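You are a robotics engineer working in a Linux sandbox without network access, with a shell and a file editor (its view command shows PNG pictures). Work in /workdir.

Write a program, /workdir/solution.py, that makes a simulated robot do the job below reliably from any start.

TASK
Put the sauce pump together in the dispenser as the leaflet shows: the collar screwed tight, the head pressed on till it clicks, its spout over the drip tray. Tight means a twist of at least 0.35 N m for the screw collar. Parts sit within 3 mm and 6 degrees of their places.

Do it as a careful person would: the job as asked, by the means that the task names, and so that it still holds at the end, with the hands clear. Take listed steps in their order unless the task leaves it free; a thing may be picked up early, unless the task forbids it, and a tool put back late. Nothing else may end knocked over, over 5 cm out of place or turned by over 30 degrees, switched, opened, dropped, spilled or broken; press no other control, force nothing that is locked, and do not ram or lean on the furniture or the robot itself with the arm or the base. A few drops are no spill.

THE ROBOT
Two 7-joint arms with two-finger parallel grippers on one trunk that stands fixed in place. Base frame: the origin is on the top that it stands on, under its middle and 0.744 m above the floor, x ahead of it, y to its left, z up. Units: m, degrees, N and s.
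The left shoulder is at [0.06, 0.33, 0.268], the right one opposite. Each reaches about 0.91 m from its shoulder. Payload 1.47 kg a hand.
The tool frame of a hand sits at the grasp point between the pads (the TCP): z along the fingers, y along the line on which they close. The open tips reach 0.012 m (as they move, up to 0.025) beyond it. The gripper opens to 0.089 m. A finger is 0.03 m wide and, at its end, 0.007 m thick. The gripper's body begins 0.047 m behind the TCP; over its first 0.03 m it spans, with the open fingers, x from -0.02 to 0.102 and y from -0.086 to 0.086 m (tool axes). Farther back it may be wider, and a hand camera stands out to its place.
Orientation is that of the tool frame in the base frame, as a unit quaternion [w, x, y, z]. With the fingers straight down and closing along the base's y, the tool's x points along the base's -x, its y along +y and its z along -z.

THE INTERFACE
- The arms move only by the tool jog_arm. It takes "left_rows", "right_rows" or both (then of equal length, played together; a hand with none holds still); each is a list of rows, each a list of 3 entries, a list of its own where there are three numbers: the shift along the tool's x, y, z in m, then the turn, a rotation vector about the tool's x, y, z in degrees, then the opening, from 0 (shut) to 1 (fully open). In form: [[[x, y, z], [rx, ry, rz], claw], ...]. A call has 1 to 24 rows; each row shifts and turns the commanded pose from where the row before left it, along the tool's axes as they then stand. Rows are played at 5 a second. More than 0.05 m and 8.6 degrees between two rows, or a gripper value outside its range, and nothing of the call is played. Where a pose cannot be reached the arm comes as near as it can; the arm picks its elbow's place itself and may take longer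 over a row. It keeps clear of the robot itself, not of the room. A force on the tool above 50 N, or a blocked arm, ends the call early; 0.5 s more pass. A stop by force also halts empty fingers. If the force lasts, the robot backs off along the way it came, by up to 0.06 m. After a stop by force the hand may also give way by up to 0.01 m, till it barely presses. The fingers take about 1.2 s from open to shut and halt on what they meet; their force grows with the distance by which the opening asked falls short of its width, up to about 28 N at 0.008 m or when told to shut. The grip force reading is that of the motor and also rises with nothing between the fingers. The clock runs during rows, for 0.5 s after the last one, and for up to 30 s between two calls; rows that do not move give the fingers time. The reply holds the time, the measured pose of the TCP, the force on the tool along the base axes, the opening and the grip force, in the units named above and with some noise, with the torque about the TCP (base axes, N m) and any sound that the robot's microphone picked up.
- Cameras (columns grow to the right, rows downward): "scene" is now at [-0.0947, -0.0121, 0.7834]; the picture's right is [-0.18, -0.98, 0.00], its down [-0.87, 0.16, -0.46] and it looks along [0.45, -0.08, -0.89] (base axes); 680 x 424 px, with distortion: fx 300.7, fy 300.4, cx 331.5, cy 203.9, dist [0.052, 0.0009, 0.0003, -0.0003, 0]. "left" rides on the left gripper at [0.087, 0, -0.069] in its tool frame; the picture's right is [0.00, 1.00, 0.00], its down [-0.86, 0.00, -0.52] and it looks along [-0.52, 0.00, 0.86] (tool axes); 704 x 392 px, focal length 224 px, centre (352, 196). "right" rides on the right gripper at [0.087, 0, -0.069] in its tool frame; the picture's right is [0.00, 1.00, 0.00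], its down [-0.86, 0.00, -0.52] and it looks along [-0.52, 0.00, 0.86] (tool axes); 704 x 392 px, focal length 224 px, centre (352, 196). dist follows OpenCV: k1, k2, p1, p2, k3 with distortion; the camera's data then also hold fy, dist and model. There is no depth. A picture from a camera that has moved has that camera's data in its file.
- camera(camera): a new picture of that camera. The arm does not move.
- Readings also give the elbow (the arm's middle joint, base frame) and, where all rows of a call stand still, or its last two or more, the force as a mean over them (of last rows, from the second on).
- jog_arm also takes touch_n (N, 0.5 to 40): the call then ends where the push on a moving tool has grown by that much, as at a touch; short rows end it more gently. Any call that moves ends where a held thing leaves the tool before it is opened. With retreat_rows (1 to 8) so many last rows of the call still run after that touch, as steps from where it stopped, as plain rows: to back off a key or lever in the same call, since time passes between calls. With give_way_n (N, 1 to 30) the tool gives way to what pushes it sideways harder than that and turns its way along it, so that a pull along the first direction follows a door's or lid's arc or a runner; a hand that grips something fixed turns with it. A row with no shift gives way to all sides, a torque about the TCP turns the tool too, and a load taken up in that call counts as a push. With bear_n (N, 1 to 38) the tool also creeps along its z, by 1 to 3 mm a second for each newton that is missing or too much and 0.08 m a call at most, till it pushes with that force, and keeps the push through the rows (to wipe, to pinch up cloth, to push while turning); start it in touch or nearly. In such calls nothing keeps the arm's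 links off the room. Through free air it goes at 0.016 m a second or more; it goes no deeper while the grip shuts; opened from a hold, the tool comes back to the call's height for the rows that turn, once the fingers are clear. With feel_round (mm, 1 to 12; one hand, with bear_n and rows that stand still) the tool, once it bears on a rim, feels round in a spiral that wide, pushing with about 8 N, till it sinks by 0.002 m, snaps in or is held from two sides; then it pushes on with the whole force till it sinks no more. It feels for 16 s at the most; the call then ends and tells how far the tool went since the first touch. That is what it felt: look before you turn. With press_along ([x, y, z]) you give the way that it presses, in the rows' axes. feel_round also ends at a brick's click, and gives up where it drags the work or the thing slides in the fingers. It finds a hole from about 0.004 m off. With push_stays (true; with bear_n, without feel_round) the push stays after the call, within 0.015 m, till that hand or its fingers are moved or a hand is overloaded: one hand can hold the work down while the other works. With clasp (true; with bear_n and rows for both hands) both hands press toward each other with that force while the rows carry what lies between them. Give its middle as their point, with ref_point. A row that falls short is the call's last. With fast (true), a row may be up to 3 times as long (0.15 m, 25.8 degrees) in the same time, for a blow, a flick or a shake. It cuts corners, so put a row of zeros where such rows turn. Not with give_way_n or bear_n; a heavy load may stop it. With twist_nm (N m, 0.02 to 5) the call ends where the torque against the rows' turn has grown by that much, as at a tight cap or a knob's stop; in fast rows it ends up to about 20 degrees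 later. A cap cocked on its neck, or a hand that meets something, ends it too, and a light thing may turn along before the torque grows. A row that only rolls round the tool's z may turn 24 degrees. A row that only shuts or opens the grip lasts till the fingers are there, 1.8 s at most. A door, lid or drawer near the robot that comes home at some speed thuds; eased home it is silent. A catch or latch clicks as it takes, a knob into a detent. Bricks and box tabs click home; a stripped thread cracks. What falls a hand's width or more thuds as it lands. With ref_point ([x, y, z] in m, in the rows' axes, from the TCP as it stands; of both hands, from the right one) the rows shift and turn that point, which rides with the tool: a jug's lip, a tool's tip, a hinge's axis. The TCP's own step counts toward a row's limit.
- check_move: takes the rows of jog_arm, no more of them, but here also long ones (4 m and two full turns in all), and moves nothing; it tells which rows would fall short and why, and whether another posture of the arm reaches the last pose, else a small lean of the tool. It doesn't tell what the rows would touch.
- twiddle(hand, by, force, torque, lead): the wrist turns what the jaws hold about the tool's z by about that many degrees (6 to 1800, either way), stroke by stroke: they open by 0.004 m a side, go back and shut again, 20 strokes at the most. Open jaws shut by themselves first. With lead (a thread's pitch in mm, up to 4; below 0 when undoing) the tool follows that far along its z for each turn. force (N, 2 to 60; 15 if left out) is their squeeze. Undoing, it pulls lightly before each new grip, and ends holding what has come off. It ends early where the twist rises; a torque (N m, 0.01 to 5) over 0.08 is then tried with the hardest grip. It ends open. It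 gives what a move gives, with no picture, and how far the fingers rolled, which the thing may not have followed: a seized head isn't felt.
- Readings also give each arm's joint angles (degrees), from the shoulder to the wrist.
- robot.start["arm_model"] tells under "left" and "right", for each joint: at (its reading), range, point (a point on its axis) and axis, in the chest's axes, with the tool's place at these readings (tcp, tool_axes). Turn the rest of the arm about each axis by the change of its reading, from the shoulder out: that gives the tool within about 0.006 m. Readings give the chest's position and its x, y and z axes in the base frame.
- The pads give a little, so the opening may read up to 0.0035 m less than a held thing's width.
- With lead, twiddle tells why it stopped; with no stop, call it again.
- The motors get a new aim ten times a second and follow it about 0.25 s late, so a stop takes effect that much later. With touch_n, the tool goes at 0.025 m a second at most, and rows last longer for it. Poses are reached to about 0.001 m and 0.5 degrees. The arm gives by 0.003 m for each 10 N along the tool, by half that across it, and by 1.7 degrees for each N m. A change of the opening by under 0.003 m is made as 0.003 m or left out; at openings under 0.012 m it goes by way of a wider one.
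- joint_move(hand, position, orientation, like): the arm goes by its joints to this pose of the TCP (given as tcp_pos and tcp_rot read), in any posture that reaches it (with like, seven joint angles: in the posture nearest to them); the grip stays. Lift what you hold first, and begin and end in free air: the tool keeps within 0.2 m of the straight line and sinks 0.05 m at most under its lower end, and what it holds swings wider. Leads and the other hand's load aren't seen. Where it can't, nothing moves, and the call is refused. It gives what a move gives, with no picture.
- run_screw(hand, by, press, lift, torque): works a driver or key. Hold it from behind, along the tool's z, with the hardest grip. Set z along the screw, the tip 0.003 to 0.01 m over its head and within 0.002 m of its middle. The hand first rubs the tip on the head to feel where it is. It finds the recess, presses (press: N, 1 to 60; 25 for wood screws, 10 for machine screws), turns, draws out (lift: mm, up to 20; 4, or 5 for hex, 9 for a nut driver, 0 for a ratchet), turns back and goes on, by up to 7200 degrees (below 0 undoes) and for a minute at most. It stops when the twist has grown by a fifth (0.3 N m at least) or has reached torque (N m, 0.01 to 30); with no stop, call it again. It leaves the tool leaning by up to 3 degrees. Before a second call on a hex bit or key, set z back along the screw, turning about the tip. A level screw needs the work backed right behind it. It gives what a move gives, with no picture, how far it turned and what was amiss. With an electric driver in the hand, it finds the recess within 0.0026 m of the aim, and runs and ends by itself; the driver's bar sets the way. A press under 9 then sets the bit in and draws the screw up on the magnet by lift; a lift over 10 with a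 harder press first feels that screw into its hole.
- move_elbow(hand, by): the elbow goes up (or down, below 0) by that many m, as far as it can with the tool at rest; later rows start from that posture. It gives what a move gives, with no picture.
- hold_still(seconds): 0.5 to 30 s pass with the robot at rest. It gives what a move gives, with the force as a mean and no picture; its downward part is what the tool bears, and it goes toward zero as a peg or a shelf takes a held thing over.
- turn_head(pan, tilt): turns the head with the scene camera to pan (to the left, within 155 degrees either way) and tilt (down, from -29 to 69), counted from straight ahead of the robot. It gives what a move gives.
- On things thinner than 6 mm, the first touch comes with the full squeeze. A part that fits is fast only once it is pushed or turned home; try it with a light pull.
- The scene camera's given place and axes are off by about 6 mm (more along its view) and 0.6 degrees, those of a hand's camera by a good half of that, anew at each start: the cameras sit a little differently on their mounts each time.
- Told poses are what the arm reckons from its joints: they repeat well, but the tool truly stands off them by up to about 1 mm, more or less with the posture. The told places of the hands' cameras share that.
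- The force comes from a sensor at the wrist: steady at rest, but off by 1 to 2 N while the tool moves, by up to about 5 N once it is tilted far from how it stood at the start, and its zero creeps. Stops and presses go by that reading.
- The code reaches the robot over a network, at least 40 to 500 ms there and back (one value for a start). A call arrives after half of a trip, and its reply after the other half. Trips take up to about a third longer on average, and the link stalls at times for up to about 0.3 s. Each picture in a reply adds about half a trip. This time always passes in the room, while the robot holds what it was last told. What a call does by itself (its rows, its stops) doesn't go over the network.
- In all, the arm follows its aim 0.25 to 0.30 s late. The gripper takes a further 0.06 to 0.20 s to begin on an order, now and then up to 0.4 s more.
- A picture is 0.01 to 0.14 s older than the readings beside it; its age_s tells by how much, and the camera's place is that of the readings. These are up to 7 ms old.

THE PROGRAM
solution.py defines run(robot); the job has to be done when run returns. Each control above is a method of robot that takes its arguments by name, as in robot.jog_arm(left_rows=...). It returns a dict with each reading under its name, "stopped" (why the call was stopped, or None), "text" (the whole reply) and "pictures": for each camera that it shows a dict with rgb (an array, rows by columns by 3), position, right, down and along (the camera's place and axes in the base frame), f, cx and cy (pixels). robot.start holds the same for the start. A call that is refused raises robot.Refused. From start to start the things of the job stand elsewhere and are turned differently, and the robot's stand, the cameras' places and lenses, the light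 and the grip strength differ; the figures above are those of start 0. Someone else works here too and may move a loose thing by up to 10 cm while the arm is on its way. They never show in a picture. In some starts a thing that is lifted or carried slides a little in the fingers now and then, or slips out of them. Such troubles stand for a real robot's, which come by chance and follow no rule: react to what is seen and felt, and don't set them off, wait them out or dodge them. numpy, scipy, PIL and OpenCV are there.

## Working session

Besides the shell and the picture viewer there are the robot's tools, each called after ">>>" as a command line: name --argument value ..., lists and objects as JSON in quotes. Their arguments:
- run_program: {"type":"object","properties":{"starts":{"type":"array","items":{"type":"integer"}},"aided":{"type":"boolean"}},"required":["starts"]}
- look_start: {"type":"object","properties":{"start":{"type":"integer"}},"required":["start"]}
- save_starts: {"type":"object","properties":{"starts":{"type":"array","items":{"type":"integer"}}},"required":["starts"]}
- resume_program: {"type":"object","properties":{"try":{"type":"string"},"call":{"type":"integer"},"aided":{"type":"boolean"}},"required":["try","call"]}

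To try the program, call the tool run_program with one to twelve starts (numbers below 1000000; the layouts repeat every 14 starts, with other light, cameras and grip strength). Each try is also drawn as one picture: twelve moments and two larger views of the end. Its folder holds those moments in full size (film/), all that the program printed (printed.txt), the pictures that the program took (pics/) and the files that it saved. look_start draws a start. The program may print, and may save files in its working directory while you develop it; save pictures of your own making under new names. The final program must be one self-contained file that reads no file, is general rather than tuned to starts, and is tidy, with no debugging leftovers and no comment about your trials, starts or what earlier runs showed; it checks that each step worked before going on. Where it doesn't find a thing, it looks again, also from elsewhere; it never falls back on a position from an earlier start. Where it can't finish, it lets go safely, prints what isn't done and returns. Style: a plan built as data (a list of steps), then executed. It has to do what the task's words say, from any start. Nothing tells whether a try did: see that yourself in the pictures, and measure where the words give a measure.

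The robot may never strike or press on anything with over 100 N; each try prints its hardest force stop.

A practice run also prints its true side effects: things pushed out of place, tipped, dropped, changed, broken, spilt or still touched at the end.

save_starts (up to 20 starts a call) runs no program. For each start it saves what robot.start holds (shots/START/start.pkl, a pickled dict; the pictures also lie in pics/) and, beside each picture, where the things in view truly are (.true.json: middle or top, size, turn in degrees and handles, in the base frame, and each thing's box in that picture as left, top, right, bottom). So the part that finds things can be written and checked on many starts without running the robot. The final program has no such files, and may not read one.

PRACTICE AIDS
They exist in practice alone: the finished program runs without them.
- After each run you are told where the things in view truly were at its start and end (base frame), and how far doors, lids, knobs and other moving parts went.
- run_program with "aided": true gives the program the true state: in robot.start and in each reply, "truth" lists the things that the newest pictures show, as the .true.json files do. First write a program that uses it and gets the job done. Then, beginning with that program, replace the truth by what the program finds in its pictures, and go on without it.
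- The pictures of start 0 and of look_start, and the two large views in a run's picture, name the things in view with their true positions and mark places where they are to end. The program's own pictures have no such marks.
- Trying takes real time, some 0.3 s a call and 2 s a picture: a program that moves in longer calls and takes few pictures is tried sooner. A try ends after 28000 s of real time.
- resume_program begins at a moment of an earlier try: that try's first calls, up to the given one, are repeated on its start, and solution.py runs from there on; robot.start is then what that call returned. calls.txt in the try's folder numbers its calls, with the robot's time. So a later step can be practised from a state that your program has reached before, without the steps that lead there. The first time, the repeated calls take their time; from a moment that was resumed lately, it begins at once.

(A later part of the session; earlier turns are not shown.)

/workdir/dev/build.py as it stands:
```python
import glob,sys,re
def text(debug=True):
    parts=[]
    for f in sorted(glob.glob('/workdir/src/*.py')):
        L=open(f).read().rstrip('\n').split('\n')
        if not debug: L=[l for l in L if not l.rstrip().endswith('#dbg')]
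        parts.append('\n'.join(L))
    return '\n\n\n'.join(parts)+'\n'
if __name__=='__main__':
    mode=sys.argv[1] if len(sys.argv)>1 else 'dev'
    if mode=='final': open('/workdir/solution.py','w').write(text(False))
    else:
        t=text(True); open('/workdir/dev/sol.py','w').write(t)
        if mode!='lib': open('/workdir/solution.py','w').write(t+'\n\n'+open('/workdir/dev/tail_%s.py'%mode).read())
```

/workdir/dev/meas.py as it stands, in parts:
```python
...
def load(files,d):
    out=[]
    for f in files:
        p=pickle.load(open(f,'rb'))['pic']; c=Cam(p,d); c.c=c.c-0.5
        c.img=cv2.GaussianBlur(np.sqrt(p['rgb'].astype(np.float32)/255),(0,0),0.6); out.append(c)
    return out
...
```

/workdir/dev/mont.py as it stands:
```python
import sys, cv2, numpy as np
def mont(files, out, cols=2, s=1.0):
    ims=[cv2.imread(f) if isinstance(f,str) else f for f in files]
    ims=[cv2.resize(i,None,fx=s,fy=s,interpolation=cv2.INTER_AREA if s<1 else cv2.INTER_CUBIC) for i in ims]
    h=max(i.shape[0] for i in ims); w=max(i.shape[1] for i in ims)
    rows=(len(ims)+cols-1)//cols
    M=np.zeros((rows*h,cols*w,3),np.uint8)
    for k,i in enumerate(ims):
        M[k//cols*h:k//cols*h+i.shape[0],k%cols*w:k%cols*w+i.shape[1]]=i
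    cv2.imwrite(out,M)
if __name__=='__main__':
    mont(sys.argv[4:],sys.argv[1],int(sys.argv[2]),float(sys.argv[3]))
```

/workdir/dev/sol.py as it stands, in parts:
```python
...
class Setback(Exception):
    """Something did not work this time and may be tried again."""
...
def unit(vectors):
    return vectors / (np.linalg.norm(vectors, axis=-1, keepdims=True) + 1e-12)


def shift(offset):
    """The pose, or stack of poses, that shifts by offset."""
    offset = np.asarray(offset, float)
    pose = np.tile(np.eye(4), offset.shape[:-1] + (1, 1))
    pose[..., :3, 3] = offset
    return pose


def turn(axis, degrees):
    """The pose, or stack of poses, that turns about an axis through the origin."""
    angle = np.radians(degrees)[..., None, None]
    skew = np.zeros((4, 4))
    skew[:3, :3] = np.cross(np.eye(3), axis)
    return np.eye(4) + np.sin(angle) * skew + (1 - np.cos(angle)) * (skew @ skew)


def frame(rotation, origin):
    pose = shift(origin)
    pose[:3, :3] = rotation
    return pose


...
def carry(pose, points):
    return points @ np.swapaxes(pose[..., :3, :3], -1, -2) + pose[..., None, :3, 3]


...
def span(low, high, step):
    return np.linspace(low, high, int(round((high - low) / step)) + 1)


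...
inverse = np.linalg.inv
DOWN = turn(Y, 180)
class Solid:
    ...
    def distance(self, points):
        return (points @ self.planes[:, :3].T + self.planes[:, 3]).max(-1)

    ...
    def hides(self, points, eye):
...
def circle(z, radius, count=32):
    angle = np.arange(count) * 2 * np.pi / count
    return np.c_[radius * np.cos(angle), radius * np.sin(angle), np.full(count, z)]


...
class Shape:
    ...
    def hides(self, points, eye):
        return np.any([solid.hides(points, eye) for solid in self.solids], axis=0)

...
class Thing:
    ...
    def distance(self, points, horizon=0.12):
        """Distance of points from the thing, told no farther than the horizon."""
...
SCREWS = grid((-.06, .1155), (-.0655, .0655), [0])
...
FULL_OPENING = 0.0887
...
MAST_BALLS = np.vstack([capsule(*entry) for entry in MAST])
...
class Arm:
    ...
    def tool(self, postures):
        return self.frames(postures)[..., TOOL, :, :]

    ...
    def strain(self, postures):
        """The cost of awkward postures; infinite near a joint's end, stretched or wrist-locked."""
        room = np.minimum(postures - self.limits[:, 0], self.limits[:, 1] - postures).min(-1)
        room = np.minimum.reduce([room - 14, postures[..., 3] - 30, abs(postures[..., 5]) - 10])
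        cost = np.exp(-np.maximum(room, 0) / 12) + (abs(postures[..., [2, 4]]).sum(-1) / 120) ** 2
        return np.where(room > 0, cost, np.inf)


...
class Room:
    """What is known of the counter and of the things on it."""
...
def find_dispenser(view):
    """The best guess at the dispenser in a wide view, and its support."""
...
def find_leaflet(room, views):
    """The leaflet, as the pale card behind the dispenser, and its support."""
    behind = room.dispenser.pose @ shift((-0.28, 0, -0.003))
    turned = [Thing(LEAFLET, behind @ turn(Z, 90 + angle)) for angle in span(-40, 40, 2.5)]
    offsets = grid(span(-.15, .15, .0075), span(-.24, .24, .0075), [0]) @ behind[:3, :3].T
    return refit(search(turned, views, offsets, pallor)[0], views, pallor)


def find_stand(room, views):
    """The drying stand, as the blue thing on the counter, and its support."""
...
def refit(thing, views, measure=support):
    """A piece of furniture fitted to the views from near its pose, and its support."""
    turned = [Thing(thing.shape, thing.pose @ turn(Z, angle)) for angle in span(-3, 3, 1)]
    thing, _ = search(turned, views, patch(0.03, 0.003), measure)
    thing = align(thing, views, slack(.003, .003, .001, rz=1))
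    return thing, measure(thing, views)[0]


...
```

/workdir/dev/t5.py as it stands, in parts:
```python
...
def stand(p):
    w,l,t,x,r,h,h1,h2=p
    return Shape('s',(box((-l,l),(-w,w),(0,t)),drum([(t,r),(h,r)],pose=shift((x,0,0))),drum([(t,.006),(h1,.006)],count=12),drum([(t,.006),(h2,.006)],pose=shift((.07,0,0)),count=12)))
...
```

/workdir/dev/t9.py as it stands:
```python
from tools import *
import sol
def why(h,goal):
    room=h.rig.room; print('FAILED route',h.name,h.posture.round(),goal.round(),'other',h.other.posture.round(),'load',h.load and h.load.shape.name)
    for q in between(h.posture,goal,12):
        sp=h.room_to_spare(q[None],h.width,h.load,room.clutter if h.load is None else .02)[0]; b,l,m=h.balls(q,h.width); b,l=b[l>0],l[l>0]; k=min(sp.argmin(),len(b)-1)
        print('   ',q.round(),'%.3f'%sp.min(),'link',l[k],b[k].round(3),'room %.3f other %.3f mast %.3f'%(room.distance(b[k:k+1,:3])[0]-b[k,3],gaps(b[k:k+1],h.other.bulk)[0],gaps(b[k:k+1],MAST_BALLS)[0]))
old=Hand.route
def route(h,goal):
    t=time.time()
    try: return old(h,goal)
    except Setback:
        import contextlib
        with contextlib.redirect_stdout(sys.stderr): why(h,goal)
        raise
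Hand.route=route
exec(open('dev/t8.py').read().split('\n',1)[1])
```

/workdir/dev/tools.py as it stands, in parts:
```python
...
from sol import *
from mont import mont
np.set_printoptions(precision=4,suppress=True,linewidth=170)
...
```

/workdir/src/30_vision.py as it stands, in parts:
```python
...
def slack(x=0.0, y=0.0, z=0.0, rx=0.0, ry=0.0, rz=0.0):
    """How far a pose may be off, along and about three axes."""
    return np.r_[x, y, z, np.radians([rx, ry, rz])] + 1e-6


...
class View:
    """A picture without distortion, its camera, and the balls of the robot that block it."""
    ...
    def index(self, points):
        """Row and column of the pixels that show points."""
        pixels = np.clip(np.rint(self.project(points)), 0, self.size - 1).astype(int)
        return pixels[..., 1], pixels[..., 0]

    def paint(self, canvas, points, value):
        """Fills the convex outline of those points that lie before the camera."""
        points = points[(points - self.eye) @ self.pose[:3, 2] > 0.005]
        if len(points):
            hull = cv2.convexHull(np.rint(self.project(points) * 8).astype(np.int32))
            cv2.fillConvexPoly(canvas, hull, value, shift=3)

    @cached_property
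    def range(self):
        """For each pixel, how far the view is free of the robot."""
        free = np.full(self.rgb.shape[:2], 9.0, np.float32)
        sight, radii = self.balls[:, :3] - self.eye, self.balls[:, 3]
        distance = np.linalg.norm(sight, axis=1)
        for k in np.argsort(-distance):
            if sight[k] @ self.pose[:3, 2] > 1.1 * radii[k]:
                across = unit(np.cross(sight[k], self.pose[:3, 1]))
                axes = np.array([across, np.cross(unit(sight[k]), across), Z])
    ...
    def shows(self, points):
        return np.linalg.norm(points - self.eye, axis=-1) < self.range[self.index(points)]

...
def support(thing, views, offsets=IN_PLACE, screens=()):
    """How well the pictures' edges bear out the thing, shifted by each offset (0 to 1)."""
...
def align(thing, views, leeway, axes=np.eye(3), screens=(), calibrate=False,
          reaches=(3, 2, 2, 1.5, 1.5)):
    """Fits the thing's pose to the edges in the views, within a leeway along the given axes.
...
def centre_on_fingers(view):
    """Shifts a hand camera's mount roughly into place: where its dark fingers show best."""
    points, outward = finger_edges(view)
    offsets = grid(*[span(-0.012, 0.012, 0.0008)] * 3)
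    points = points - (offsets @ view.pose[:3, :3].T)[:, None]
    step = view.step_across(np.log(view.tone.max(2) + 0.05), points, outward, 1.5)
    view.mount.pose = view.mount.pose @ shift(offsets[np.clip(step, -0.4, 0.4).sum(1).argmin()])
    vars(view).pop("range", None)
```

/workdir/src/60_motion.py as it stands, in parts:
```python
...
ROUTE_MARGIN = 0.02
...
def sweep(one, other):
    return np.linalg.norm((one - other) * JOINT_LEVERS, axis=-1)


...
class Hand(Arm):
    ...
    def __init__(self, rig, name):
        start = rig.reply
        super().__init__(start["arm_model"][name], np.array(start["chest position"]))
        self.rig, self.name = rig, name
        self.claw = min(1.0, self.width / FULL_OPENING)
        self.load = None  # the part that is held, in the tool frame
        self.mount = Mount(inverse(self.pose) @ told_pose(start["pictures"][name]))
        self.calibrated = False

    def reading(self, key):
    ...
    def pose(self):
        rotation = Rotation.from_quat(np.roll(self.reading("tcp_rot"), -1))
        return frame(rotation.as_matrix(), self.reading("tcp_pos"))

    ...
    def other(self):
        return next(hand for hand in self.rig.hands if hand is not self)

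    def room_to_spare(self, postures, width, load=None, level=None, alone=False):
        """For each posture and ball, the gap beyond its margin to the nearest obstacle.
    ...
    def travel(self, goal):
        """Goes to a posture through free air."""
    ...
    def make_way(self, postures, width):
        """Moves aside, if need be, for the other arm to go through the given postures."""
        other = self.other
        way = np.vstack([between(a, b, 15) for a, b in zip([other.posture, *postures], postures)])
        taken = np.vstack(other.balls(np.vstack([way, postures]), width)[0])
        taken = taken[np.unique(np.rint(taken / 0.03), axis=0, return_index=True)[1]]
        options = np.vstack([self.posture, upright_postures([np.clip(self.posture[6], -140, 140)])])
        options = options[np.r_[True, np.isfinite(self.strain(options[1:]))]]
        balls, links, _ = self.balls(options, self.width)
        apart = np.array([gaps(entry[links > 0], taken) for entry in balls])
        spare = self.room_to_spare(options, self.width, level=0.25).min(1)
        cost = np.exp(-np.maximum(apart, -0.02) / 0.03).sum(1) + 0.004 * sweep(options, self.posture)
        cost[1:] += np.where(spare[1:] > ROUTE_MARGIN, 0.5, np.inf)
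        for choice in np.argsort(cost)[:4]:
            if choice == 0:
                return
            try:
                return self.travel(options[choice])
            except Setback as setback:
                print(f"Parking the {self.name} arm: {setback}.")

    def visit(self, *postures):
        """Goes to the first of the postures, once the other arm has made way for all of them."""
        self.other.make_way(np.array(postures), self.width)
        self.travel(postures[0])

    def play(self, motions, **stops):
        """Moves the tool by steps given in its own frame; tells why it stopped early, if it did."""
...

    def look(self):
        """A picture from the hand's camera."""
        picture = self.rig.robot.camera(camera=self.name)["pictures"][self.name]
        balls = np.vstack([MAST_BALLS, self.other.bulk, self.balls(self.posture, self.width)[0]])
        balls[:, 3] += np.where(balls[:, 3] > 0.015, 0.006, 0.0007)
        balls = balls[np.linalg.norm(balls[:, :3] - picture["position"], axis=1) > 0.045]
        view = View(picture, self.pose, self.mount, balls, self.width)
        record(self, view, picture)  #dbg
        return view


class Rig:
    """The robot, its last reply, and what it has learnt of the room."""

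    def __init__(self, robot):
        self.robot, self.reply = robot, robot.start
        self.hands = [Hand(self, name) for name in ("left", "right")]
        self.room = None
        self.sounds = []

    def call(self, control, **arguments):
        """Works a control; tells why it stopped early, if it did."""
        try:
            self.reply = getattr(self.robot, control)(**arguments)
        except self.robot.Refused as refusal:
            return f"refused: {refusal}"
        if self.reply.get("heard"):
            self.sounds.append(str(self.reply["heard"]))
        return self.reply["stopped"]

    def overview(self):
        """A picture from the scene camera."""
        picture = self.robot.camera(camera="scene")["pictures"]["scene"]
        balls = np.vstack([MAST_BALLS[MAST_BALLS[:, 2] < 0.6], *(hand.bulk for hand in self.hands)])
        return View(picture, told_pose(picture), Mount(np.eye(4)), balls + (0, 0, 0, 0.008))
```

```bash
cd /workdir && (OMP_NUM_THREADS=1 python dev/t9.py 1 3 4 5 6 > /tmp/a.txt 2>&1 & OMP_NUM_THREADS=1 python dev/t9.py 7 8 9 10 11 13 > /tmp/b.txt 2>&1; wait); cat /tmp/a.txt /tmp/b.txt | cut -c1-200
```

```text
layout 1 start spare [np.float64(0.056), np.float64(0.056)]
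  barrel             left  cost 1.7 tilt  -0 [ 0.32 -0.  ] [0. 0.] [  52   -8    0  128    0   60 -109] [  62   20    0   87    0   73 -102] moves 3 0.5 0.2
  ball               right cost 2.8 tilt  -0 [0.06 0.14] [0. 0.] [ 90   9   0 126   0  46 118] [ 29 -29   0 153   0  56 118] moves 8 0.2 0.2
  spring             left  cost 2.1 tilt  -0 [ 0.16 -0.14] [0. 0.] [  79    8    0  121    0   51 -102] [  62   21    0   93    0   66 -102] moves 7 0.2 0.8
  plunger            right cost 2.2 tilt  -0 [ 0.44 -0.33] [0. 0.] [ -1 -11   0 142   0  49 116] [ 29 -31   0 148   0  63 118] moves 7 0.2 1.0
  collar             left  cost 2.3 tilt -10 [ 0.33 -0.34] [0. 0.] [  70   54    0   55   -8   64 -135] [ 65  27   0  78  -6  83 -38] moves 6 0.4 0.7
  portion ring       right cost 3.1 tilt  -0 [ 0.52 -0.48] [0. 0.] [-18  10   0 124   0  46 111] [ 29 -32   0 147   0  65 103] moves 7 0.3 0.2
  head               right cost 1.5 tilt  -0 [ 0.57 -0.26] [0. 0.] [  8  15   0 115   0  50 -75] [ 29 -33   0 145   0  68  -2] moves 4 0.1 0.2
layout 3 start spare [np.float64(0.037), np.float64(0.056)]
  barrel             left  cost 1.9 tilt  -0 [ 0.25 -0.21] [0. 0.] [  44   24   33   92  -14   68 -101] [  58   34    0   65    0   81 -100] moves 6 0.2 0.8
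  ball               left  cost 2.4 tilt  -0 [ 0.17 -0.24] [0. 0.] [ 49  32  35  99 -21  56 -93] [  58   35    0   76    0   68 -100] moves 3 0.2 0.7
  spring             left  cost 2.4 tilt  -0 [ 0.55 -0.18] [0. 0.] [ 46  61   0  37   0  82 -76] [ 58  35   0  73   0  72 -70] moves 4 0.5 0.7
  plunger            left  cost 1.8 tilt  -0 [ 0.47 -0.09] [0. 0.] [ 46  27   0  94   0  60 -30] [ 58  35   0  72   0  74 -25] moves 3 0.5 0.9
  collar             right cost 2.8 tilt -10 [ 0.33 -0.39] [0. 0.] [-13 -23   0 155   1  58   6] [ 19 -13   0 128   2  75  10] moves 8 0.3 1.0
  portion ring       right cost 2.9 tilt  -0 [ 0.42 -0.48] [0. 0.] [-22  -6   0 143   0  43  10] [ 20 -21   0 138   0  62  12] moves 4 0.3 0.2
  head               right cost 1.4 tilt  -0 [ 0.62 -0.27] [0. 0.] [  6  24   0 102   0  54 -48] [ 20 -21   0 137   0  65 127] moves 4 0.1 0.2
layout 4 start spare [np.float64(0.052), np.float64(0.056)]
  barrel             left  cost 1.6 tilt  -0 [ 0.28 -0.15] [0. 0.] [  65   12    0  105    0   63 -107] [  43   22    0   84    0   74 -102] moves 5 0.5 0.2
  ball               left  cost 2.2 tilt  -0 [0.4  0.02] [0. 0.] [ 42   6   0 129   0  45 -69] [ 43  24   0  93   0  62 -72] moves 3 0.4 0.8
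  spring             left  cost 2.1 tilt  -0 [ 0.42 -0.24] [0. 0.] [ 58  47   0  61   0  72 -67] [ 43  23   0  90   0  67 -72] moves 2 0.5 0.2
  plunger            right cost 1.9 tilt  -0 [ 0.67 -0.08] [0. 0.] [ 23  42   0  69   0  69 -82] [ 31   6   0 112   0  62 -78] moves 7 0.3 0.2
  collar             right cost 2.2 tilt  -0 [ 0.55 -0.33] [0. 0.] [  0  11   0 120   0  48 -88] [ 31   5   0 110   0  65 -78] moves 3 0.3 1.1
  portion ring       right cost 2.6 tilt  -0 [ 0.69 -0.2 ] [0. 0.] [ 12  40   0  77   0  62 -84] [ 31   5   0 111   0  64 -93] moves 4 0.3 0.2
  head               right cost 1.2 tilt  -0 [ 0.67 -0.29] [0. 0.] [   4   33    0   88    0   60 -107] [ 31   5   0 110   0  66 -48] moves 4 0.1 0.2
layout 5 start spare [np.float64(0.056), np.float64(-0.0)]
  barrel             left  cost 2.4 tilt -20 [0.77 0.05] [0. 0.] [  24   56    1   41  -13   68 -140] [25 24  0 78 -2 98 -6] moves 5 0.4 0.2
  ball               left  cost 2.1 tilt -10 [0.79 0.32] [0. 0.] [   3   56    0   51   -8   66 -131] [ 25  17   0 101  -1  72  -7] moves 4 0.2 0.2
  spring             left  cost 2.0 tilt  -0 [0.66 0.1 ] [0. 0.] [21 37  0 77  0 66  8] [ 24   8   0 111   0  61   7] moves 3 0.3 0.9
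  plunger            right cost 1.9 tilt  -0 [0.32 0.31] [0. 0.] [  68   52    0   51    0   77 -100] [  44   38    0   66    0   76 -104] moves 6 0.3 0.2
  collar             left  cost 2.4 tilt  -0 [0.43 0.35] [0. 0.] [ -4 -11   0 146   0  45  18] [ 24   7   0 108   0  66  22] moves 6 0.3 0.9
  portion ring       right cost 2.7 tilt  -0 [0.37 0.11] [0. 0.] [  55   20    0  110    0   51 -103] [  44   38    0   64    0   78 -104] moves 6 0.5 0.8
  head               right cost 1.4 tilt  -0 [0.25 0.16] [0. 0.] [ 69  17   0 111   0  52  14] [ 44  38   0  62   0  81 121] moves 4 0.1 0.2
layout 6 start spare [np.float64(0.056), np.float64(0.056)]
  barrel             left  cost 1.9 tilt  -0 [0.58 0.22] [0. 0.] [ 12  13   0 103   0  64 102] [ 35 -27   0 138   0  69  98] moves 6 0.3 0.2
  ball               left  cost 2.5 tilt  -0 [0.65 0.4 ] [0. 0.] [-7 29  0 95  0 55 74] [ 35 -22   0 148   0  55  83] moves 4 0.3 0.2
  spring             right cost 8.9 tilt -60 [0.2  0.22] [0. 0.] [ 38  15  39 128 -63  22  77] [36 35  0 87 51 94 50] moves 8 0.3 1.4
  plunger            right cost 1.8 tilt  -0 [0.12 0.1 ] [0. 0.] [ 82  -2   0 132   0  50  39] [ 59  15   0 101   0  64  41] moves 4 0.3 0.9
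  collar             left  cost 2.5 tilt  -0 [ 0.06 -0.16] [0. 0.] [ 90  11   0 121   0  48 120] [ 35 -26   0 141   0  65 128] moves 8 0.3 0.8
  portion ring       right cost 3.2 tilt  -0 [0.36 0.32] [0. 0.] [65 65  0 35  0 81 92] [ 59  14   0 100   0  66  86] moves 13 0.5 1.2
  head               right cost 1.3 tilt  -0 [0.06 0.12] [0. 0.] [ 90   4   0 129   0  47  86] [59 14  0 98  0 68 96] moves 2 0.1 0.2
layout 7 start spare [np.float64(0.056), np.float64(0.04)]
  barrel             left  cost 2.3 tilt -20 [0.8  0.28] [0. 0.] [   7   48    1   54  -15   64 -133] [ 35   7   0 101   1  92   3] moves 8 0.5 0.3
  ball               left  cost 2.2 tilt  -0 [0.47 0.26] [0. 0.] [  9  -1   0 137   0  44  -8] [ 36  -5   0 131   0  54 -12] moves 4 0.4 1.1
  spring             right cost 7.7 tilt -60 [0.35 0.22] [0. 0.] [ 73  35   2  89 -36  62 110] [ 73  37   0  84 -49  97 -49] moves 7 0.3 0.8
  plunger            right cost 1.7 tilt  -0 [0.38 0.24] [0. 0.] [ 60  41   0  71   0  69 -32] [ 50  14   0 102   0  64 -38] moves 4 0.5 1.2
  collar             right cost 2.2 tilt  -0 [0.18 0.15] [0. 0.] [ 75  11   0 120   0  49 -22] [ 50  13   0 100   0  67 -23] moves 4 0.2 1.3
  portion ring       right cost 2.6 tilt  -0 [0.31 0.28] [0. 0.] [ 68  45   0  70   0  66 -21] [ 50  13   0 101   0  66 -23] moves 4 0.3 0.1
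  head               left  cost 1.4 tilt  -0 [ 0.21 -0.04] [0. 0.] [ 68  -6   0 140   0  46  49] [ 36  -9   0 125   0  64 -42] moves 9 0.2 3.5
layout 8 start spare [np.float64(0.022), np.float64(0.056)]
  barrel             left  cost 2.0 tilt  -0 [ 0.2  -0.16] [-0.04  0.04] [ 43  -2  34 121   2  61 -82] [ 39  42   0  52   0  86 -73] moves 5 0.4 0.2
  ball               left  cost 2.1 tilt  -0 [ 0.46 -0.18] [0. 0.] [52 40  0 79  0 62 36] [39 41  0 66  0 73 32] moves 3 0.5 0.7
  spring             right cost 2.3 tilt  -0 [ 0.51 -0.26] [0. 0.] [  8   4   0 126   0  50 105] [26 19  0 96  0 65 93] moves 7 0.3 0.9
  plunger            right cost 2.4 tilt -20 [ 0.82 -0.26] [0. 0.] [  3  55  -1  51  13  57 142] [20 32  0 74 13 89 40] moves 4 0.4 0.9
  collar             right cost 2.2 tilt  -0 [ 0.75 -0.28] [0. 0.] [ 4 54  0 52  0 74 21] [26 18  0 92  0 69 18] moves 3 0.3 0.2
  portion ring       right cost 2.5 tilt  -0 [ 0.63 -0.28] [0. 0.] [  5  25   0 101   0  53  27] [26 18  0 94  0 68 33] moves 3 0.3 0.9
FAILED route left [ 20.  30.   0.  50.   0. 100.  32.] [-60. -50.  -0.  70.  -0. 160.  32.] other [26. 18. -0. 94.  0. 68. 33.] load None
    [ 20.  30.   0.  50.   0. 100.  32.] 0.021 link 1 [0.068 0.351 0.268 0.052] room 0.033 other 0.504 mast 0.289
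    [ 12.  22.   0.  52.   0. 106.  32.] 0.005 link 4 [0.227 0.354 0.521 0.044] room 0.017 other 0.441 mast 0.407
    [  4.  14.   0.  54.   0. 112.  32.] -0.019 link 5 [0.405 0.361 0.712 0.038] room -0.007 other 0.445 mast 0.582
    [ -4.   6.   0.  56.   0. 118.  32.] -0.067 link 7 [0.553 0.414 0.617 0.019] room -0.061 other 0.456 mast 0.733
    [-12.  -2.   0.  58.   0. 124.  32.] -0.110 link 7 [0.472 0.468 0.652 0.019] room -0.104 other 0.526 mast 0.707
    [-20. -10.   0.  60.   0. 130.  32.] -0.130 link 7 [0.383 0.501 0.679 0.019] room -0.124 other 0.582 mast 0.668
    [-28. -18.   0.  62.   0. 136.  32.] -0.127 link 7 [0.293 0.51  0.696 0.019] room -0.121 other 0.618 mast 0.618
    [-36. -26.   0.  64.   0. 142.  32.] -0.104 link 7 [0.206 0.498 0.705 0.019] room -0.098 other 0.640 mast 0.559
    [-44. -34.   0.  66.   0. 148.  32.] -0.062 link 7 [0.129 0.466 0.705 0.019] room -0.056 other 0.648 mast 0.492
    [-52. -42.   0.  68.   0. 154.  32.] -0.006 link 7 [0.073 0.417 0.696 0.019] room 0.000 other 0.616 mast 0.421
    [-60. -50.  -0.  70.  -0. 160.  32.] 0.026 link 4 [-0.04   0.156  0.696  0.046] room 0.074 other 0.386 mast 0.113
FAILED route left [ 20.  30.   0.  50.   0. 100.  32.] [-80. -50.  -0.  70.  -0. 160.  32.] other [26. 18. -0. 94.  0. 68. 33.] load None
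    [ 20.  30.   0.  50.   0. 100.  32.] 0.021 link 1 [0.068 0.351 0.268 0.052] room 0.033 other 0.504 mast 0.289
    [ 11.  23.   0.  52.   0. 105.  32.] 0.002 link 4 [0.229 0.356 0.519 0.044] room 0.014 other 0.442 mast 0.410
    [  2.  15.   0.  54.   0. 111.  32.] -0.035 link 5 [0.482 0.367 0.731 0.038] room -0.023 other 0.443 mast 0.652
    [ -7.   8.   0.  55.   0. 116.  32.] -0.098 link 7 [0.564 0.445 0.605 0.019] room -0.092 other 0.482 mast 0.757
    [-16.   1.   0.  57.   0. 122.  32.] -0.149 link 7 [0.484 0.506 0.64  0.019] room -0.143 other 0.557 mast 0.737
    [-25.  -6.   0.  59.   0. 127.  32.] -0.175 link 7 [0.394 0.544 0.667 0.019] room -0.169 other 0.618 mast 0.705
    [-35. -14.   0.  61.   0. 133.  32.] -0.176 link 7 [0.303 0.558 0.688 0.019] room -0.170 other 0.655 mast 0.661
    [-44. -21.   0.  63.   0. 138.  32.] -0.155 link 7 [0.217 0.548 0.701 0.019] room -0.149 other 0.678 mast 0.605
    [-53. -28.   0.  65.   0. 144.  32.] -0.115 link 7 [0.148 0.516 0.706 0.019] room -0.109 other 0.682 mast 0.545
    [-62. -35.   0.  66.   0. 149.  32.] -0.060 link 7 [0.086 0.469 0.704 0.019] room -0.054 other 0.663 mast 0.475
    [-71. -43.   0.  68.   0. 155.  32.] 0.005 link 7 [0.042 0.41  0.695 0.019] room 0.011 other 0.616 mast 0.403
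    [-80. -50.  -0.  70.  -0. 160.  32.] 0.036 link 5 [-0.024  0.171  0.776  0.038] room 0.082 other 0.431 mast 0.152
FAILED route left [ 20.  30.   0.  50.   0. 100.  32.] [-100.  -50.   -0.   70.   -0.  160.   32.] other [26. 18. -0. 94.  0. 68. 33.] load None
    [ 20.  30.   0.  50.   0. 100.  32.] 0.021 link 1 [0.068 0.351 0.268 0.052] room 0.033 other 0.504 mast 0.289
    [ 11.  24.   0.  52.   0. 105.  32.] 0.002 link 4 [0.234 0.356 0.515 0.044] room 0.014 other 0.439 mast 0.412
    [  2.  18.   0.  53.   0. 109.  32.] -0.039 link 5 [0.497 0.368 0.717 0.038] room -0.027 other 0.435 mast 0.663
    [ -8.  12.   0.  55.   0. 114.  32.] -0.108 link 7 [0.589 0.452 0.587 0.019] room -0.102 other 0.486 mast 0.778
    [-17.   5.   0.  56.   0. 118.  32.] -0.168 link 7 [0.517 0.521 0.62  0.019] room -0.162 other 0.562 mast 0.768
    [-26.  -1.   0.  58.   0. 123.  32.] -0.205 link 7 [0.435 0.569 0.647 0.019] room -0.199 other 0.627 mast 0.747
    [-35.  -7.   0.  59.   0. 128.  32.] -0.220 link 7 [0.348 0.596 0.669 0.019] room -0.214 other 0.675 mast 0.715
    [-45. -13.   0.  61.   0. 132.  32.] -0.213 link 7 [0.263 0.6   0.687 0.019] room -0.207 other 0.705 mast 0.673
    [-54. -19.   0.  62.   0. 137.  32.] -0.188 link 7 [0.192 0.584 0.698 0.019] room -0.182 other 0.718 mast 0.624
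    [-63. -25.   0.  64.   0. 142.  32.] -0.147 link 7 [0.125 0.552 0.705 0.019] room -0.141 other 0.722 mast 0.566
    [-72. -32.   0.  65.   0. 146.  32.] -0.094 link 7 [0.071 0.506 0.706 0.019] room -0.088 other 0.702 mast 0.503
    [-82. -38.   0.  67.   0. 151.  32.] -0.034 link 7 [0.034 0.45  0.702 0.019] room -0.028 other 0.657 mast 0.437
    [-91. -44.   0.  68.   0. 155.  32.] 0.029 link 7 [0.016 0.389 0.693 0.019] room 0.035 other 0.601 mast 0.374
    [-100.  -50.   -0.   70.   -0.  160.   32.] 0.023 link 2 [0.137 0.344 0.268 0.048] room 0.035 other 0.507 mast 0.305
  head         RELAY right cost 2.7 tilt -30 [ 0.79 -0.15] [0. 0.] [  34   64  -31   45   -2   66 -105] [ 55  17   0 109  -5  83  -8] moves 6 1.0 11.6
  head               right cost 1.3 tilt  -0 [ 0.3  -0.01] [0. 0.] [ 52  -5   0 139   0  46 -13] [ 26  18   0  92   0  70 103] moves 9 0.2 2.8
layout 9 start spare [np.float64(0.056), np.float64(0.021)]
  barrel             right cost 1.7 tilt  -0 [0.31 0.26] [0. 0.] [  67   35    0   69    0   76 -100] [ 69   5   0 105   0  70 -98] moves 6 0.5 0.2
  ball               left  cost 3.3 tilt  -0 [0.37 0.43] [0. 0.] [-18 -20   0 155   0  45 142] [ 47 -40   0 159   0  61 138] moves 7 0.3 0.2
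  spring             left  cost 2.7 tilt  -0 [0.45 0.28] [0. 0.] [  8  -9   0 139   0  49 119] [ 47 -42   0 155   0  67 123] moves 4 0.3 0.2
  plunger            right cost 3.2 tilt  -0 [-0.1  -0.12] [0. 0.] [  80  -51   44  159   36   67 -103] [ 69   6   0 111   0  63 -98] moves 11 0.2 2.8
  collar             right cost 2.4 tilt  -0 [0.2  0.35] [0. 0.] [78 54  0 51  0 75 25] [ 69   6   0 108   0  66  37] moves 4 0.2 0.2
  portion ring       right cost 3.9 tilt  -0 [0.06 0.22] [0. 0.] [ 90  21   0 106   0  52 130] [ 69   6   0 109   0  65  97] moves 3 0.2 0.2
  head               right cost 2.6 tilt -10 [0.11 0.01] [0. 0.] [ 78 -21   0 154  13  43 107] [ 73   6   0 107 -11  69 -80] moves 4 0.2 1.3
layout 10 start spare [np.float64(0.056), np.float64(0.056)]
  barrel             left  cost 1.7 tilt  -0 [ 0.14 -0.22] [0. 0.] [  82   17    0   97    0   66 -102] [ 62   0   0 111   0  68 -95] moves 7 0.2 0.2
  ball               left  cost 2.6 tilt  -0 [ 0.19 -0.03] [0. 0.] [  71   -7    0  143    0   44 -101] [ 62   4   0 120   0  56 -95] moves 3 0.4 0.9
  spring             right cost 2.7 tilt  -0 [0.24 0.13] [0. 0.] [ 69  10   0 118   0  52  -3] [ 47 -28   0 146   0  62  -5] moves 12 0.2 2.2
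  plunger            left  cost 1.8 tilt  -0 [ 0.11 -0.08] [0. 0.] [ 83  -6   0 135   0  50   8] [ 62   2   0 116   0  62  10] moves 7 0.3 1.0
  collar             left  cost 2.2 tilt  -0 [ 0.4  -0.23] [0. 0.] [59 42  0 72  0 66 28] [ 62   1   0 114   0  65  25] moves 4 0.5 0.2
  portion ring       left  cost 2.8 tilt  -0 [ 0.29 -0.32] [0. 0.] [70 54  0 52  0 73 22] [ 62   1   0 115   0  64  10] moves 4 0.3 0.2
  head               right cost 1.6 tilt  -0 [ 0.49 -0.36] [0. 0.] [ -4   0   0 133   0  47 -62] [ 47 -29   0 142   0  68  10] moves 7 0.1 0.2
layout 11 start spare [np.float64(0.056), np.float64(0.056)]
  barrel             left  cost 1.7 tilt  -0 [0.29 0.  ] [0. 0.] [  55  -12    0  133    0   60 -117] [ 61  15   0  93   0  72 -98] moves 4 0.5 0.2
  ball               left  cost 2.1 tilt  -0 [ 0.3 -0.3] [0. 0.] [69 49  0 63  0 68  3] [ 61  18   0 102   0  60   7] moves 7 0.2 0.9
  spring             right cost 2.5 tilt  -0 [0.23 0.1 ] [0. 0.] [ 68   5   0 125   0  50 119] [ 33 -29   0 148   0  61 117] moves 7 0.5 0.2
  plunger            left  cost 1.9 tilt  -0 [ 0.13 -0.08] [0. 0.] [ 81  -5   0 135   0  50  29] [61 17  0 98  0 65 22] moves 6 0.3 0.2
  collar             left  cost 2.2 tilt  -0 [ 0.47 -0.23] [0. 0.] [53 53  0 54  0 73 31] [61 16  0 96  0 68 37] moves 4 0.5 0.9
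  portion ring       right cost 3.2 tilt  -0 [ 0.43 -0.39] [0. 0.] [ -9  -9   0 146   0  43 129] [ 33 -30   0 145   0  65 132] moves 9 0.3 2.2
  head               right cost 1.5 tilt  -0 [ 0.51 -0.52] [0. 0.] [-23  11   0 120   0  49 101] [ 33 -30   0 143   0  67  -3] moves 4 0.1 0.2
layout 13 start spare [np.float64(0.056), np.float64(0.056)]
  barrel             right cost 2.1 tilt  -0 [0.17 0.12] [0. 0.] [ 77   0   0 120   0  60 101] [ 49 -32   0 142   0  70  97] moves 8 0.4 0.2
  ball               right cost 2.6 tilt  -0 [0.17 0.05] [0. 0.] [ 73  -4   0 141   0  42  28] [ 49 -27   0 152   0  55  37] moves 4 0.5 1.1
  spring             left  cost 3.1 tilt  -0 [ 0.01 -0.12] [0. 0.] [ 19  19  81 127 -24  53 -10] [ 64   2   0 119   0  59 -14] moves 9 0.2 1.2
  plunger            left  cost 1.7 tilt  -0 [ 0.4  -0.21] [0. 0.] [ 57  37   0  78   0  65 -26] [ 64   1   0 118   0  60 -29] moves 4 0.5 0.2
  collar             left  cost 2.2 tilt  -0 [ 0.24 -0.3 ] [0. 0.] [ 74  42   0  74   0  64 -27] [ 64   0   0 116   0  64 -14] moves 4 0.3 0.2
  portion ring       left  cost 3.5 tilt  -0 [ 0.08 -0.22] [0. 0.] [ 88  22   0 107   0  51 134] [ 64   1   0 117   0  62 106] moves 3 0.2 0.2
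  head               left  cost 1.5 tilt  -0 [ 0.39 -0.29] [0. 0.] [ 62  58   0  45   0  77 -12] [ 64   0   0 116   0  64 -74] moves 5 0.2 0.2
```

```bash
cd /workdir && python - <<'E'
p='src/60_motion.py'; s=open(p).read()
old=s[s.index("        for choice in np.argsort(cost)[:4]:"):s.index("    def visit(self")]
new='''        tried = set()
        for choice in np.argsort(cost):
            if choice == 0:
                return
            if options[choice, 0] // 60 not in tried:
                tried.add(options[choice, 0] // 60)
                try:
                    return self.travel(options[choice])
                except Setback as setback:
                    print(f"Parking the {self.name} arm: {setback}.")

'''
s=s.replace(old,new)
s=s.replace("cost = np.exp(-np.maximum(apart, -0.02) / 0.03).sum(1) + 0.004 * sweep(options, self.posture)","cost = np.exp(-np.maximum(apart, -0.02) / 0.025).sum(1) + 0.01 * sweep(options, self.posture)")
old=s[s.index("    def look(self):"):s.index("class Rig:")]
new='''    def blinds(self, posture):
        """The balls of the robot that may block the hand's camera in a posture."""
        balls = np.vstack([MAST_BALLS, self.other.bulk, self.balls(posture, self.width)[0]])
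        balls[:, 3] += np.where(balls[:, 3] > 0.015, 0.006, 0.0007)
        eye = (self.tool(posture) @ self.mount.pose)[:3, 3]
        return balls[np.linalg.norm(balls[:, :3] - eye, axis=1) > 0.045]

    def look(self):
        """A picture from the hand's camera, once the arm is at rest."""
        self.play([np.eye(4)])
        reply = self.rig.robot.camera(camera=self.name)
        view = View(reply["pictures"][self.name], self.pose, self.mount, self.blinds(self.posture),
                    self.width)
        record(self, view, reply)  #dbg
        return view


'''
s=s.replace(old,new)
s=s.replace("        self.calibrated = False\n","        self.lookouts = np.zeros((0, 7))  # postures for looking at the counter\n")
open(p,'w').write(s)

p='src/30_vision.py'; s=open(p).read()
s=s.replace('''    @cached_property
    def range(self):''','''    def forget(self):
        """Drops what was worked out for the camera's former place."""
        vars(self).pop("range", None)

    @cached_property
    def range(self):''')
s=s.replace('''    vars(view).pop("range", None)''','''    view.forget()''')
open(p,'w').write(s)
E
cat > src/75_survey.py <<'E'
# ---------------------------------------------------------------- looking round

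LOOK_HEIGHT = 0.21


def sharpness(distance):
    """How surely a hand camera would show the smallest part from a distance."""
    return np.clip((0.52 - distance) / 0.2, 0, 1)


def unblocked(room, eye, points, balls):
    """Which points neither the furniture nor the robot's balls hide from the eye."""
    rays, middles = points - eye, balls[:, :3] - eye
    along = np.clip(unit(rays) @ middles.T, 0, np.linalg.norm(rays, axis=1)[:, None])
    free = (unit(rays)[:, None] * along[..., None] - middles) ** 2 @ np.ones(3) > balls[:, 3] ** 2
    return free.all(1) & ~np.any([thing.hides(points, eye) for thing in room.furniture], axis=0)


def plan_lookouts(rig):
    """Gives each hand the postures from which it can safely look down on the counter."""
    places = shift(rig.room.cells(0.08) + LOOK_HEIGHT * Z)
    poses = (places[:, None] @ turn(Z, span(0, 315, 45)) @ DOWN).reshape(-1, 4, 4)
    for hand in rig.hands:
        postures, _ = hand.postures(poses, swings=[0])
        spare = hand.room_to_spare(postures, FULL_OPENING, level=rig.room.clutter, alone=True)
        hand.lookouts = postures[(spare.min(1) > ROUTE_MARGIN) & (hand.strain(postures) < 0.5)]


def best_lookouts(hand, points, worth, earlier):
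    """The hand's lookouts with their merit: what they show of the points, from a new side."""
    cameras = hand.tool(hand.lookouts) @ hand.mount.pose
    x, y, z = np.moveaxis(carry(inverse(cameras), points), -1, 0)
    framed = (abs(x) < 1.3 * z) & (abs(y + 0.1 * z) < 0.66 * z)
    gains = worth * framed * sharpness(np.sqrt(x * x + y * y + z * z))
    gains /= 1 + sweep(hand.lookouts, hand.posture)[:, None] / 250
    for view in earlier:
        change = np.linalg.norm((cameras - view.pose)[:, :3] @ (0, 0.1, 0, 1), axis=1)
        gains *= np.minimum(change / 0.12, 1)[:, None]
    found = []
    for k in np.argsort(-gains.sum(1))[:120]:
        near, posture = gains[k] > 0, hand.lookouts[k]
        free = unblocked(hand.rig.room, cameras[k, :3, 3], points[near], hand.blinds(posture))
        found.append((gains[k, near] @ free, hand, posture))
    return found


def look_at(hands, points, worth, earlier):
    """Takes the best new view of the points that one of the hands can get to."""
    options = [entry for hand in hands for entry in best_lookouts(hand, points, worth, earlier)]
    for _, hand, posture in sorted(options, key=lambda entry: -entry[0])[:24:4]:
        try:
            hand.visit(posture)
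            return hand.look()
        except Setback as setback:
            print(f"Going to look: {setback}.")
    raise Setback("no hand can get to a place to look from")


def calibrate(hand):
    """Finds the camera's true place from the fingers and from views of the dispenser."""
    room, views = hand.rig.room, []
    points = carry(room.dispenser.pose, np.vstack([SCREWS + 0.004 * Z, circle(0.113, 0.06, 8)]))
    for _ in range(3):
        views.append(look_at([hand], points, 1, views))
        if len(views) == 1:
            centre_on_fingers(views[0])
            room.dispenser, _ = refit(room.dispenser, views)
        room.dispenser = align(room.dispenser, views, slack(.01, .01, .01, rz=2), calibrate=True)
        for view in views:
            view.forget()
        print("   calibrate", hand.name, fmt(inverse(NOMINAL) @ hand.mount.pose), fmt(room.dispenser.pose), support(room.dispenser, views))  #dbg
    return views
E
cat > dev/tail_common.py <<'E'
import pickle, time
np.set_printoptions(precision=4, suppress=True, linewidth=200)
NOMINAL=frame(Rotation.from_matrix(np.array([[0,1,0],[-0.8563,0,-0.5165],[-0.5165,0,0.8563]]).T).as_matrix(),[0.087,0,-0.069])
def fmt(T): return (T[:3,3]*1000).round(1).tolist(),Rotation.from_matrix(T[:3,:3]).as_rotvec(degrees=True).round(2).tolist()
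COUNT=[0]; TAG=['']; TRUTH={}
def state(rig):
    r=rig.room
    return dict(dispenser=r.dispenser.pose.copy(),leaflet=r.leaflet and r.leaflet.pose.copy(),stand=r.stand and r.stand.pose.copy(),loose={k.name:t.pose.copy() for k,t in r.loose.items()},fitted={k.name:t.pose.copy() for k,t in r.fitted.items()},mounts={h.name:h.mount.pose.copy() for h in rig.hands},bases=[h.base for h in rig.hands])
def record(hand, view, reply):
    pic=dict(reply['pictures'][hand.name]); pic['png']=cv2.imencode('.png',pic.pop('rgb'))[1]
    for t in reply.get('truth',[]): TRUTH[t['name']]=t
    pickle.dump(dict(pic=pic,hand=hand.name,carrier=view.carrier,balls=view.balls,width=view.width,truth=reply.get('truth'),tag=TAG[0],load=hand.load and (hand.load.shape.name,hand.load.pose.copy()),state=state(hand.rig),time=hand.rig.reply['time']),open('v%03d.pkl'%COUNT[0],'wb'))
    print('   picture',COUNT[0],hand.name,TAG[0],'t=%.0f'%hand.rig.reply['time'],'cpu=%.0f'%time.process_time())
    COUNT[0]+=1
E
cat > dev/tail_survey.py <<'E'
def run(robot):
    rig=Rig(robot); view=rig.overview()
    dispenser,s=find_dispenser(view); print('dispenser',fmt(dispenser.pose),s)
    room=rig.room=Room(dispenser,[h.base for h in rig.hands])
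    room.leaflet,s=find_leaflet(room,[view]); print('leaflet',fmt(room.leaflet.pose),s)
    room.stand,s=find_stand(room,[view]); print('stand',fmt(room.stand.pose),s)
    plan_lookouts(rig); print([len(h.lookouts) for h in rig.hands])
    views=[]
    for h in rig.hands: views+=calibrate(h)
    cells=room.cells(0.03,0.015)+0.012*Z
    worth=np.exp(-np.linalg.norm(cells-dispenser.middle,axis=1)/0.3)
    for k in range(10):
        if k>=len(views): views.append(look_at(rig.hands,cells,worth,views))
        v=views[k]; worth=worth*(1-0.95*sharpness(np.linalg.norm(cells-v.eye,axis=1))*v.shows(cells)*unblocked(room,v.eye,cells,v.balls)); print('left to see',worth.sum())
    pickle.dump(state(rig),open('end.pkl','wb'))
E
python - <<'E'
p='/workdir/dev/build.py'; s=open(p).read()
s=s.replace("t+'\\n\\n'+open(","t+'\\n\\n'+open('/workdir/dev/tail_common.py').read()+'\\n'+open(")
open(p,'w').write(s)
E
python dev/build.py survey && python -c "import solution"
```

```text
(no output)
```

>>> run_program --starts '[1]' --aided true

```text
start 1: the program ran to its end; ended at 73 s after 50 calls; force stops 0; side effects: none; picture: runs/014_start1/film.png
truly, at the start (base frame, m): pump barrel middle [0.322, -0.002, 0.045], turned 49.0 degrees; valve ball middle [0.063, 0.141, -0.001], turned 152.0 degrees; pump spring middle [0.155, -0.143, 0.013], turned -136.0 degrees; pump plunger middle [0.439, -0.334, 0.024], turned -117.0 degrees; portion ring middle [0.517, -0.478, -0.001], turned -9.0 degrees; screw collar middle [0.332, -0.342, 0.006], turned -148.0 degrees; pump head middle [0.566, -0.292, 0.006], turned -7.0 degrees; sauce pump leaflet middle [0.637, -0.067, 0.124], turned -55.0 degrees; drying stand middle [0.174, 0.015, 0.023], turned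 -58.0 degrees
truly, at the end (base frame, m): pump barrel middle [0.322, -0.002, 0.045], turned 49.0 degrees; valve ball middle [0.063, 0.141, -0.001], turned 152.0 degrees; pump spring middle [0.155, -0.143, 0.013], turned -136.0 degrees; pump plunger middle [0.439, -0.334, 0.024], turned -117.0 degrees; portion ring middle [0.517, -0.478, -0.001], turned -9.0 degrees; screw collar middle [0.332, -0.342, 0.006], turned -148.0 degrees; pump head middle [0.566, -0.292, 0.006], turned -7.0 degrees; drying stand middle [0.174, 0.015, 0.023], turned -58.0 degrees
.  68.   9.] [-0.2 -0.1  0.1  0.1  0.  -0.1 -0.1] None
   picture 4 right  t=31 cpu=8
   calibrate right ([2.3, 0.4, -7.6], [-0.19, 0.4, 0.04]) ([333.9, -174.2, -6.2], [-0.0, -0.0, -147.95]) [0.6567]
   travel right [  8. -26.   0. 143.   0.  63. -14.] [ 0.2  0.2 -0.3 -0.2 -0.1  0.3  0.1] None
   travel right [  7.  -7.   0. 128.   0.  59. -38.] [ 3.9  0.1 -3.7 -0.  -0.8  0.   0.8] None
   picture 5 right  t=35 cpu=9
   calibrate right ([2.2, 0.3, -7.5], [-0.29, 0.46, 0.09]) ([333.6, -174.5, -5.9], [0.0, -0.0, -148.04]) [0.6266]
left to see 259.2234606555786
left to see 218.77501388858371
left to see 197.97348757074732
left to see 188.49976511317436
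left to see 180.67730588123328
left to see 167.0854869738333
   travel left [ 40. -10.   0.  50.   0. 140.  61.] [-0.4 -0.5  0.4  0.7  0.2 -0.5  0.1] None
   travel right [ 26.   2.  -2. 109.  -0.  69.  41.] [-8.3 -0.   8.4  0.  -0.2 -0.1  0.4] None
   travel right [ 40.  10.   0.  90.   0.  80. 120.] [-3.3  0.   3.8  0.1 -0.9 -0.1  0.8] None
   travel right [ 62.  31.   0.  77.   0.  71. 152.] [-0.2  0.4  0.6 -0.5 -0.4  0.5  0.4] None
   picture 6 right  t=46 cpu=11
left to see 141.02456150694385
   travel right [ 40.  30.   0.  50.   0. 100. 120.] [ 1.4 -0.2 -2.6  0.4  1.3 -0.3 -0.5] None
   travel right [ 20.  30.   0.  50.   0. 100. 120.] [-0.1  0.  -0.1  0.   0.2  0.1 -0.3] None
   travel right [ 2. 40. -0. 48.  0. 92. 75.] [-0.4 -0.2  0.5  0.3 -0.2 -0.2 -0.1] None
   travel right [-15.  51.   0.  45.   0.  84.  30.] [-0.9 -0.4  2.   0.7 -1.5 -0.5  0.5] None
   picture 7 right  t=54 cpu=13
left to see 121.23042514162185
   travel right [-30.  31.   1.  74.  -1.  75.  46.] [ 1.2 -0.  -1.6  0.1  0.9 -0.3 -0.5] None
   travel right [-44.  12.   1. 101.  -0.  67.  61.] [ 2.5  0.2 -2.6 -0.2  0.2  0.  -0.2] None
   travel right [-58.  -7.  -0. 129.   0.  59.  77.] [ 1.4  0.1 -1.4 -0.  -0.3  0.2  0.5] None
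   picture 8 right  t=62 cpu=14
left to see 107.74511634572113
   travel right [-71.   5.  -1. 102.  -0.  73.  77.] [ 8.1  0.2 -8.7  0.   1.  -0.1 -0.8] None
   travel right [-86.  18.  -0.  76.  -0.  86.  77.] [ 0.3 -0.1 -0.4  0.1  0.  -0.1  0.2] None
   travel right [-100.   30.   -0.   50.   -0.  100.   77.] [-0.9 -0.1  1.2  0.1 -0.3 -0.1  0.3] None
   travel left [ 65.  -2.   0.  82.   0. 100.   9.] [-13.   -0.2  12.5   0.1   0.4  -0.   -0.3] None
   travel left [ 91.   6.   0. 113.  -0.  61. -44.] [-10.2   0.2  10.6  -0.1  -1.3   0.2   0.7] None
   picture 9 left  t=73 cpu=15
left to see 95.12234561701175
```

```bash
cd /workdir && sed -i -E '/#dbg$/s/\bprint\(/log(/' src/*.py && sed -i -E 's/\bprint\(/log(/g' dev/tail_survey.py dev/tail_common.py && cat >> dev/tail_common.py <<'E'
_print=print
def log(*a):
    with open('log.txt','a') as f: _print(*a,file=f)
def print(*a):
    _print(*a); log('>>',*a)
E
sed -i 's/^from mont import mont/from mont import mont\nimport sol; sol.log=lambda *a:None/' dev/tools.py; python dev/build.py survey; head -c 1500 runs/014_start1/printed.txt
```

```text
dispenser ([329.9, -181.3, -0.0], [-0.0, -0.0, -148.03]) 0.6014814798106995
leaflet ([632.8, -68.7, -2.9], [-0.0, -0.0, -53.18]) 0.7089518516203465
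stand ([170.9, 7.2, -3.0], [-0.0, -0.0, -58.25]) 0.5362552837995944
[193, 544]
   travel left [  63.    6.    0.  113.   -0.   61. -117.] [-1.9  0.1  2.  -0.2 -0.3  0.   0.2] None
   picture 0 left  t=8 cpu=6
   calibrate left ([-0.1, -2.7, 0.3], [-0.15, 0.03, 0.28]) ([333.7, -175.3, -6.2], [0.0, -0.0, -148.18]) [0.6535]
   travel right [-38. -41.   9. 104.   5. 116. 140.] [-1.  -0.5  0.2  0.2  0.4 -0.3 -0.5] None
   travel right [-20. -50.  -0.  90.  -0. 140. 140.] [-3.3 -0.2  0.3  0.   0.3 -0.1 -2.8] None
   travel left [ 70.  24.  -0.  89.  -0.  67. -65.] [-1.2  0.3  1.5 -0.6 -0.7  0.4  0.5] None
   picture 1 left  t=14 cpu=7
   calibrate left ([0.2, -2.4, 0.2], [0.01, -0.08, 0.4]) ([332.8, -175.2, -5.9], [0.0, -0.0, -148.24]) [0.6557]
   travel left [62. 41. -0. 62. -0. 77. 62.] [ 0.1 -0.  -0.2  0.   0.4 -0.  -0. ] None
   picture 2 left  t=18 cpu=7
   calibrate left ([0.1, -2.5, 0.2], [-0.02, 0.0, 0.43]) ([332.9, -174.8, -6.1], [-0.0, -0.0, -148.25]) [0.6549]
   travel left [51. 26. -0. 56.  0. 99. 61.] [ 2.1 -0.1 -3.3  0.4  1.5 -0.3 -0.6] None
   travel left [ 40.  10.   0.  50.   0. 120.  61.] [ 0.4 -0.1 -0.5  0.2  0.2 -0.2  0. ] None
   travel right [ -6. -44.   0. 110.   0. 114.  86.] [-0.8  0.1  0.2  0.   0.2  0.2 -0.8] None
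   travel right [ 11. -37.   0. 129.   0.  88.  35.] [-0.2 -0.3  0.1  0.2  0.2 -0.1 -0.1] None
  
```

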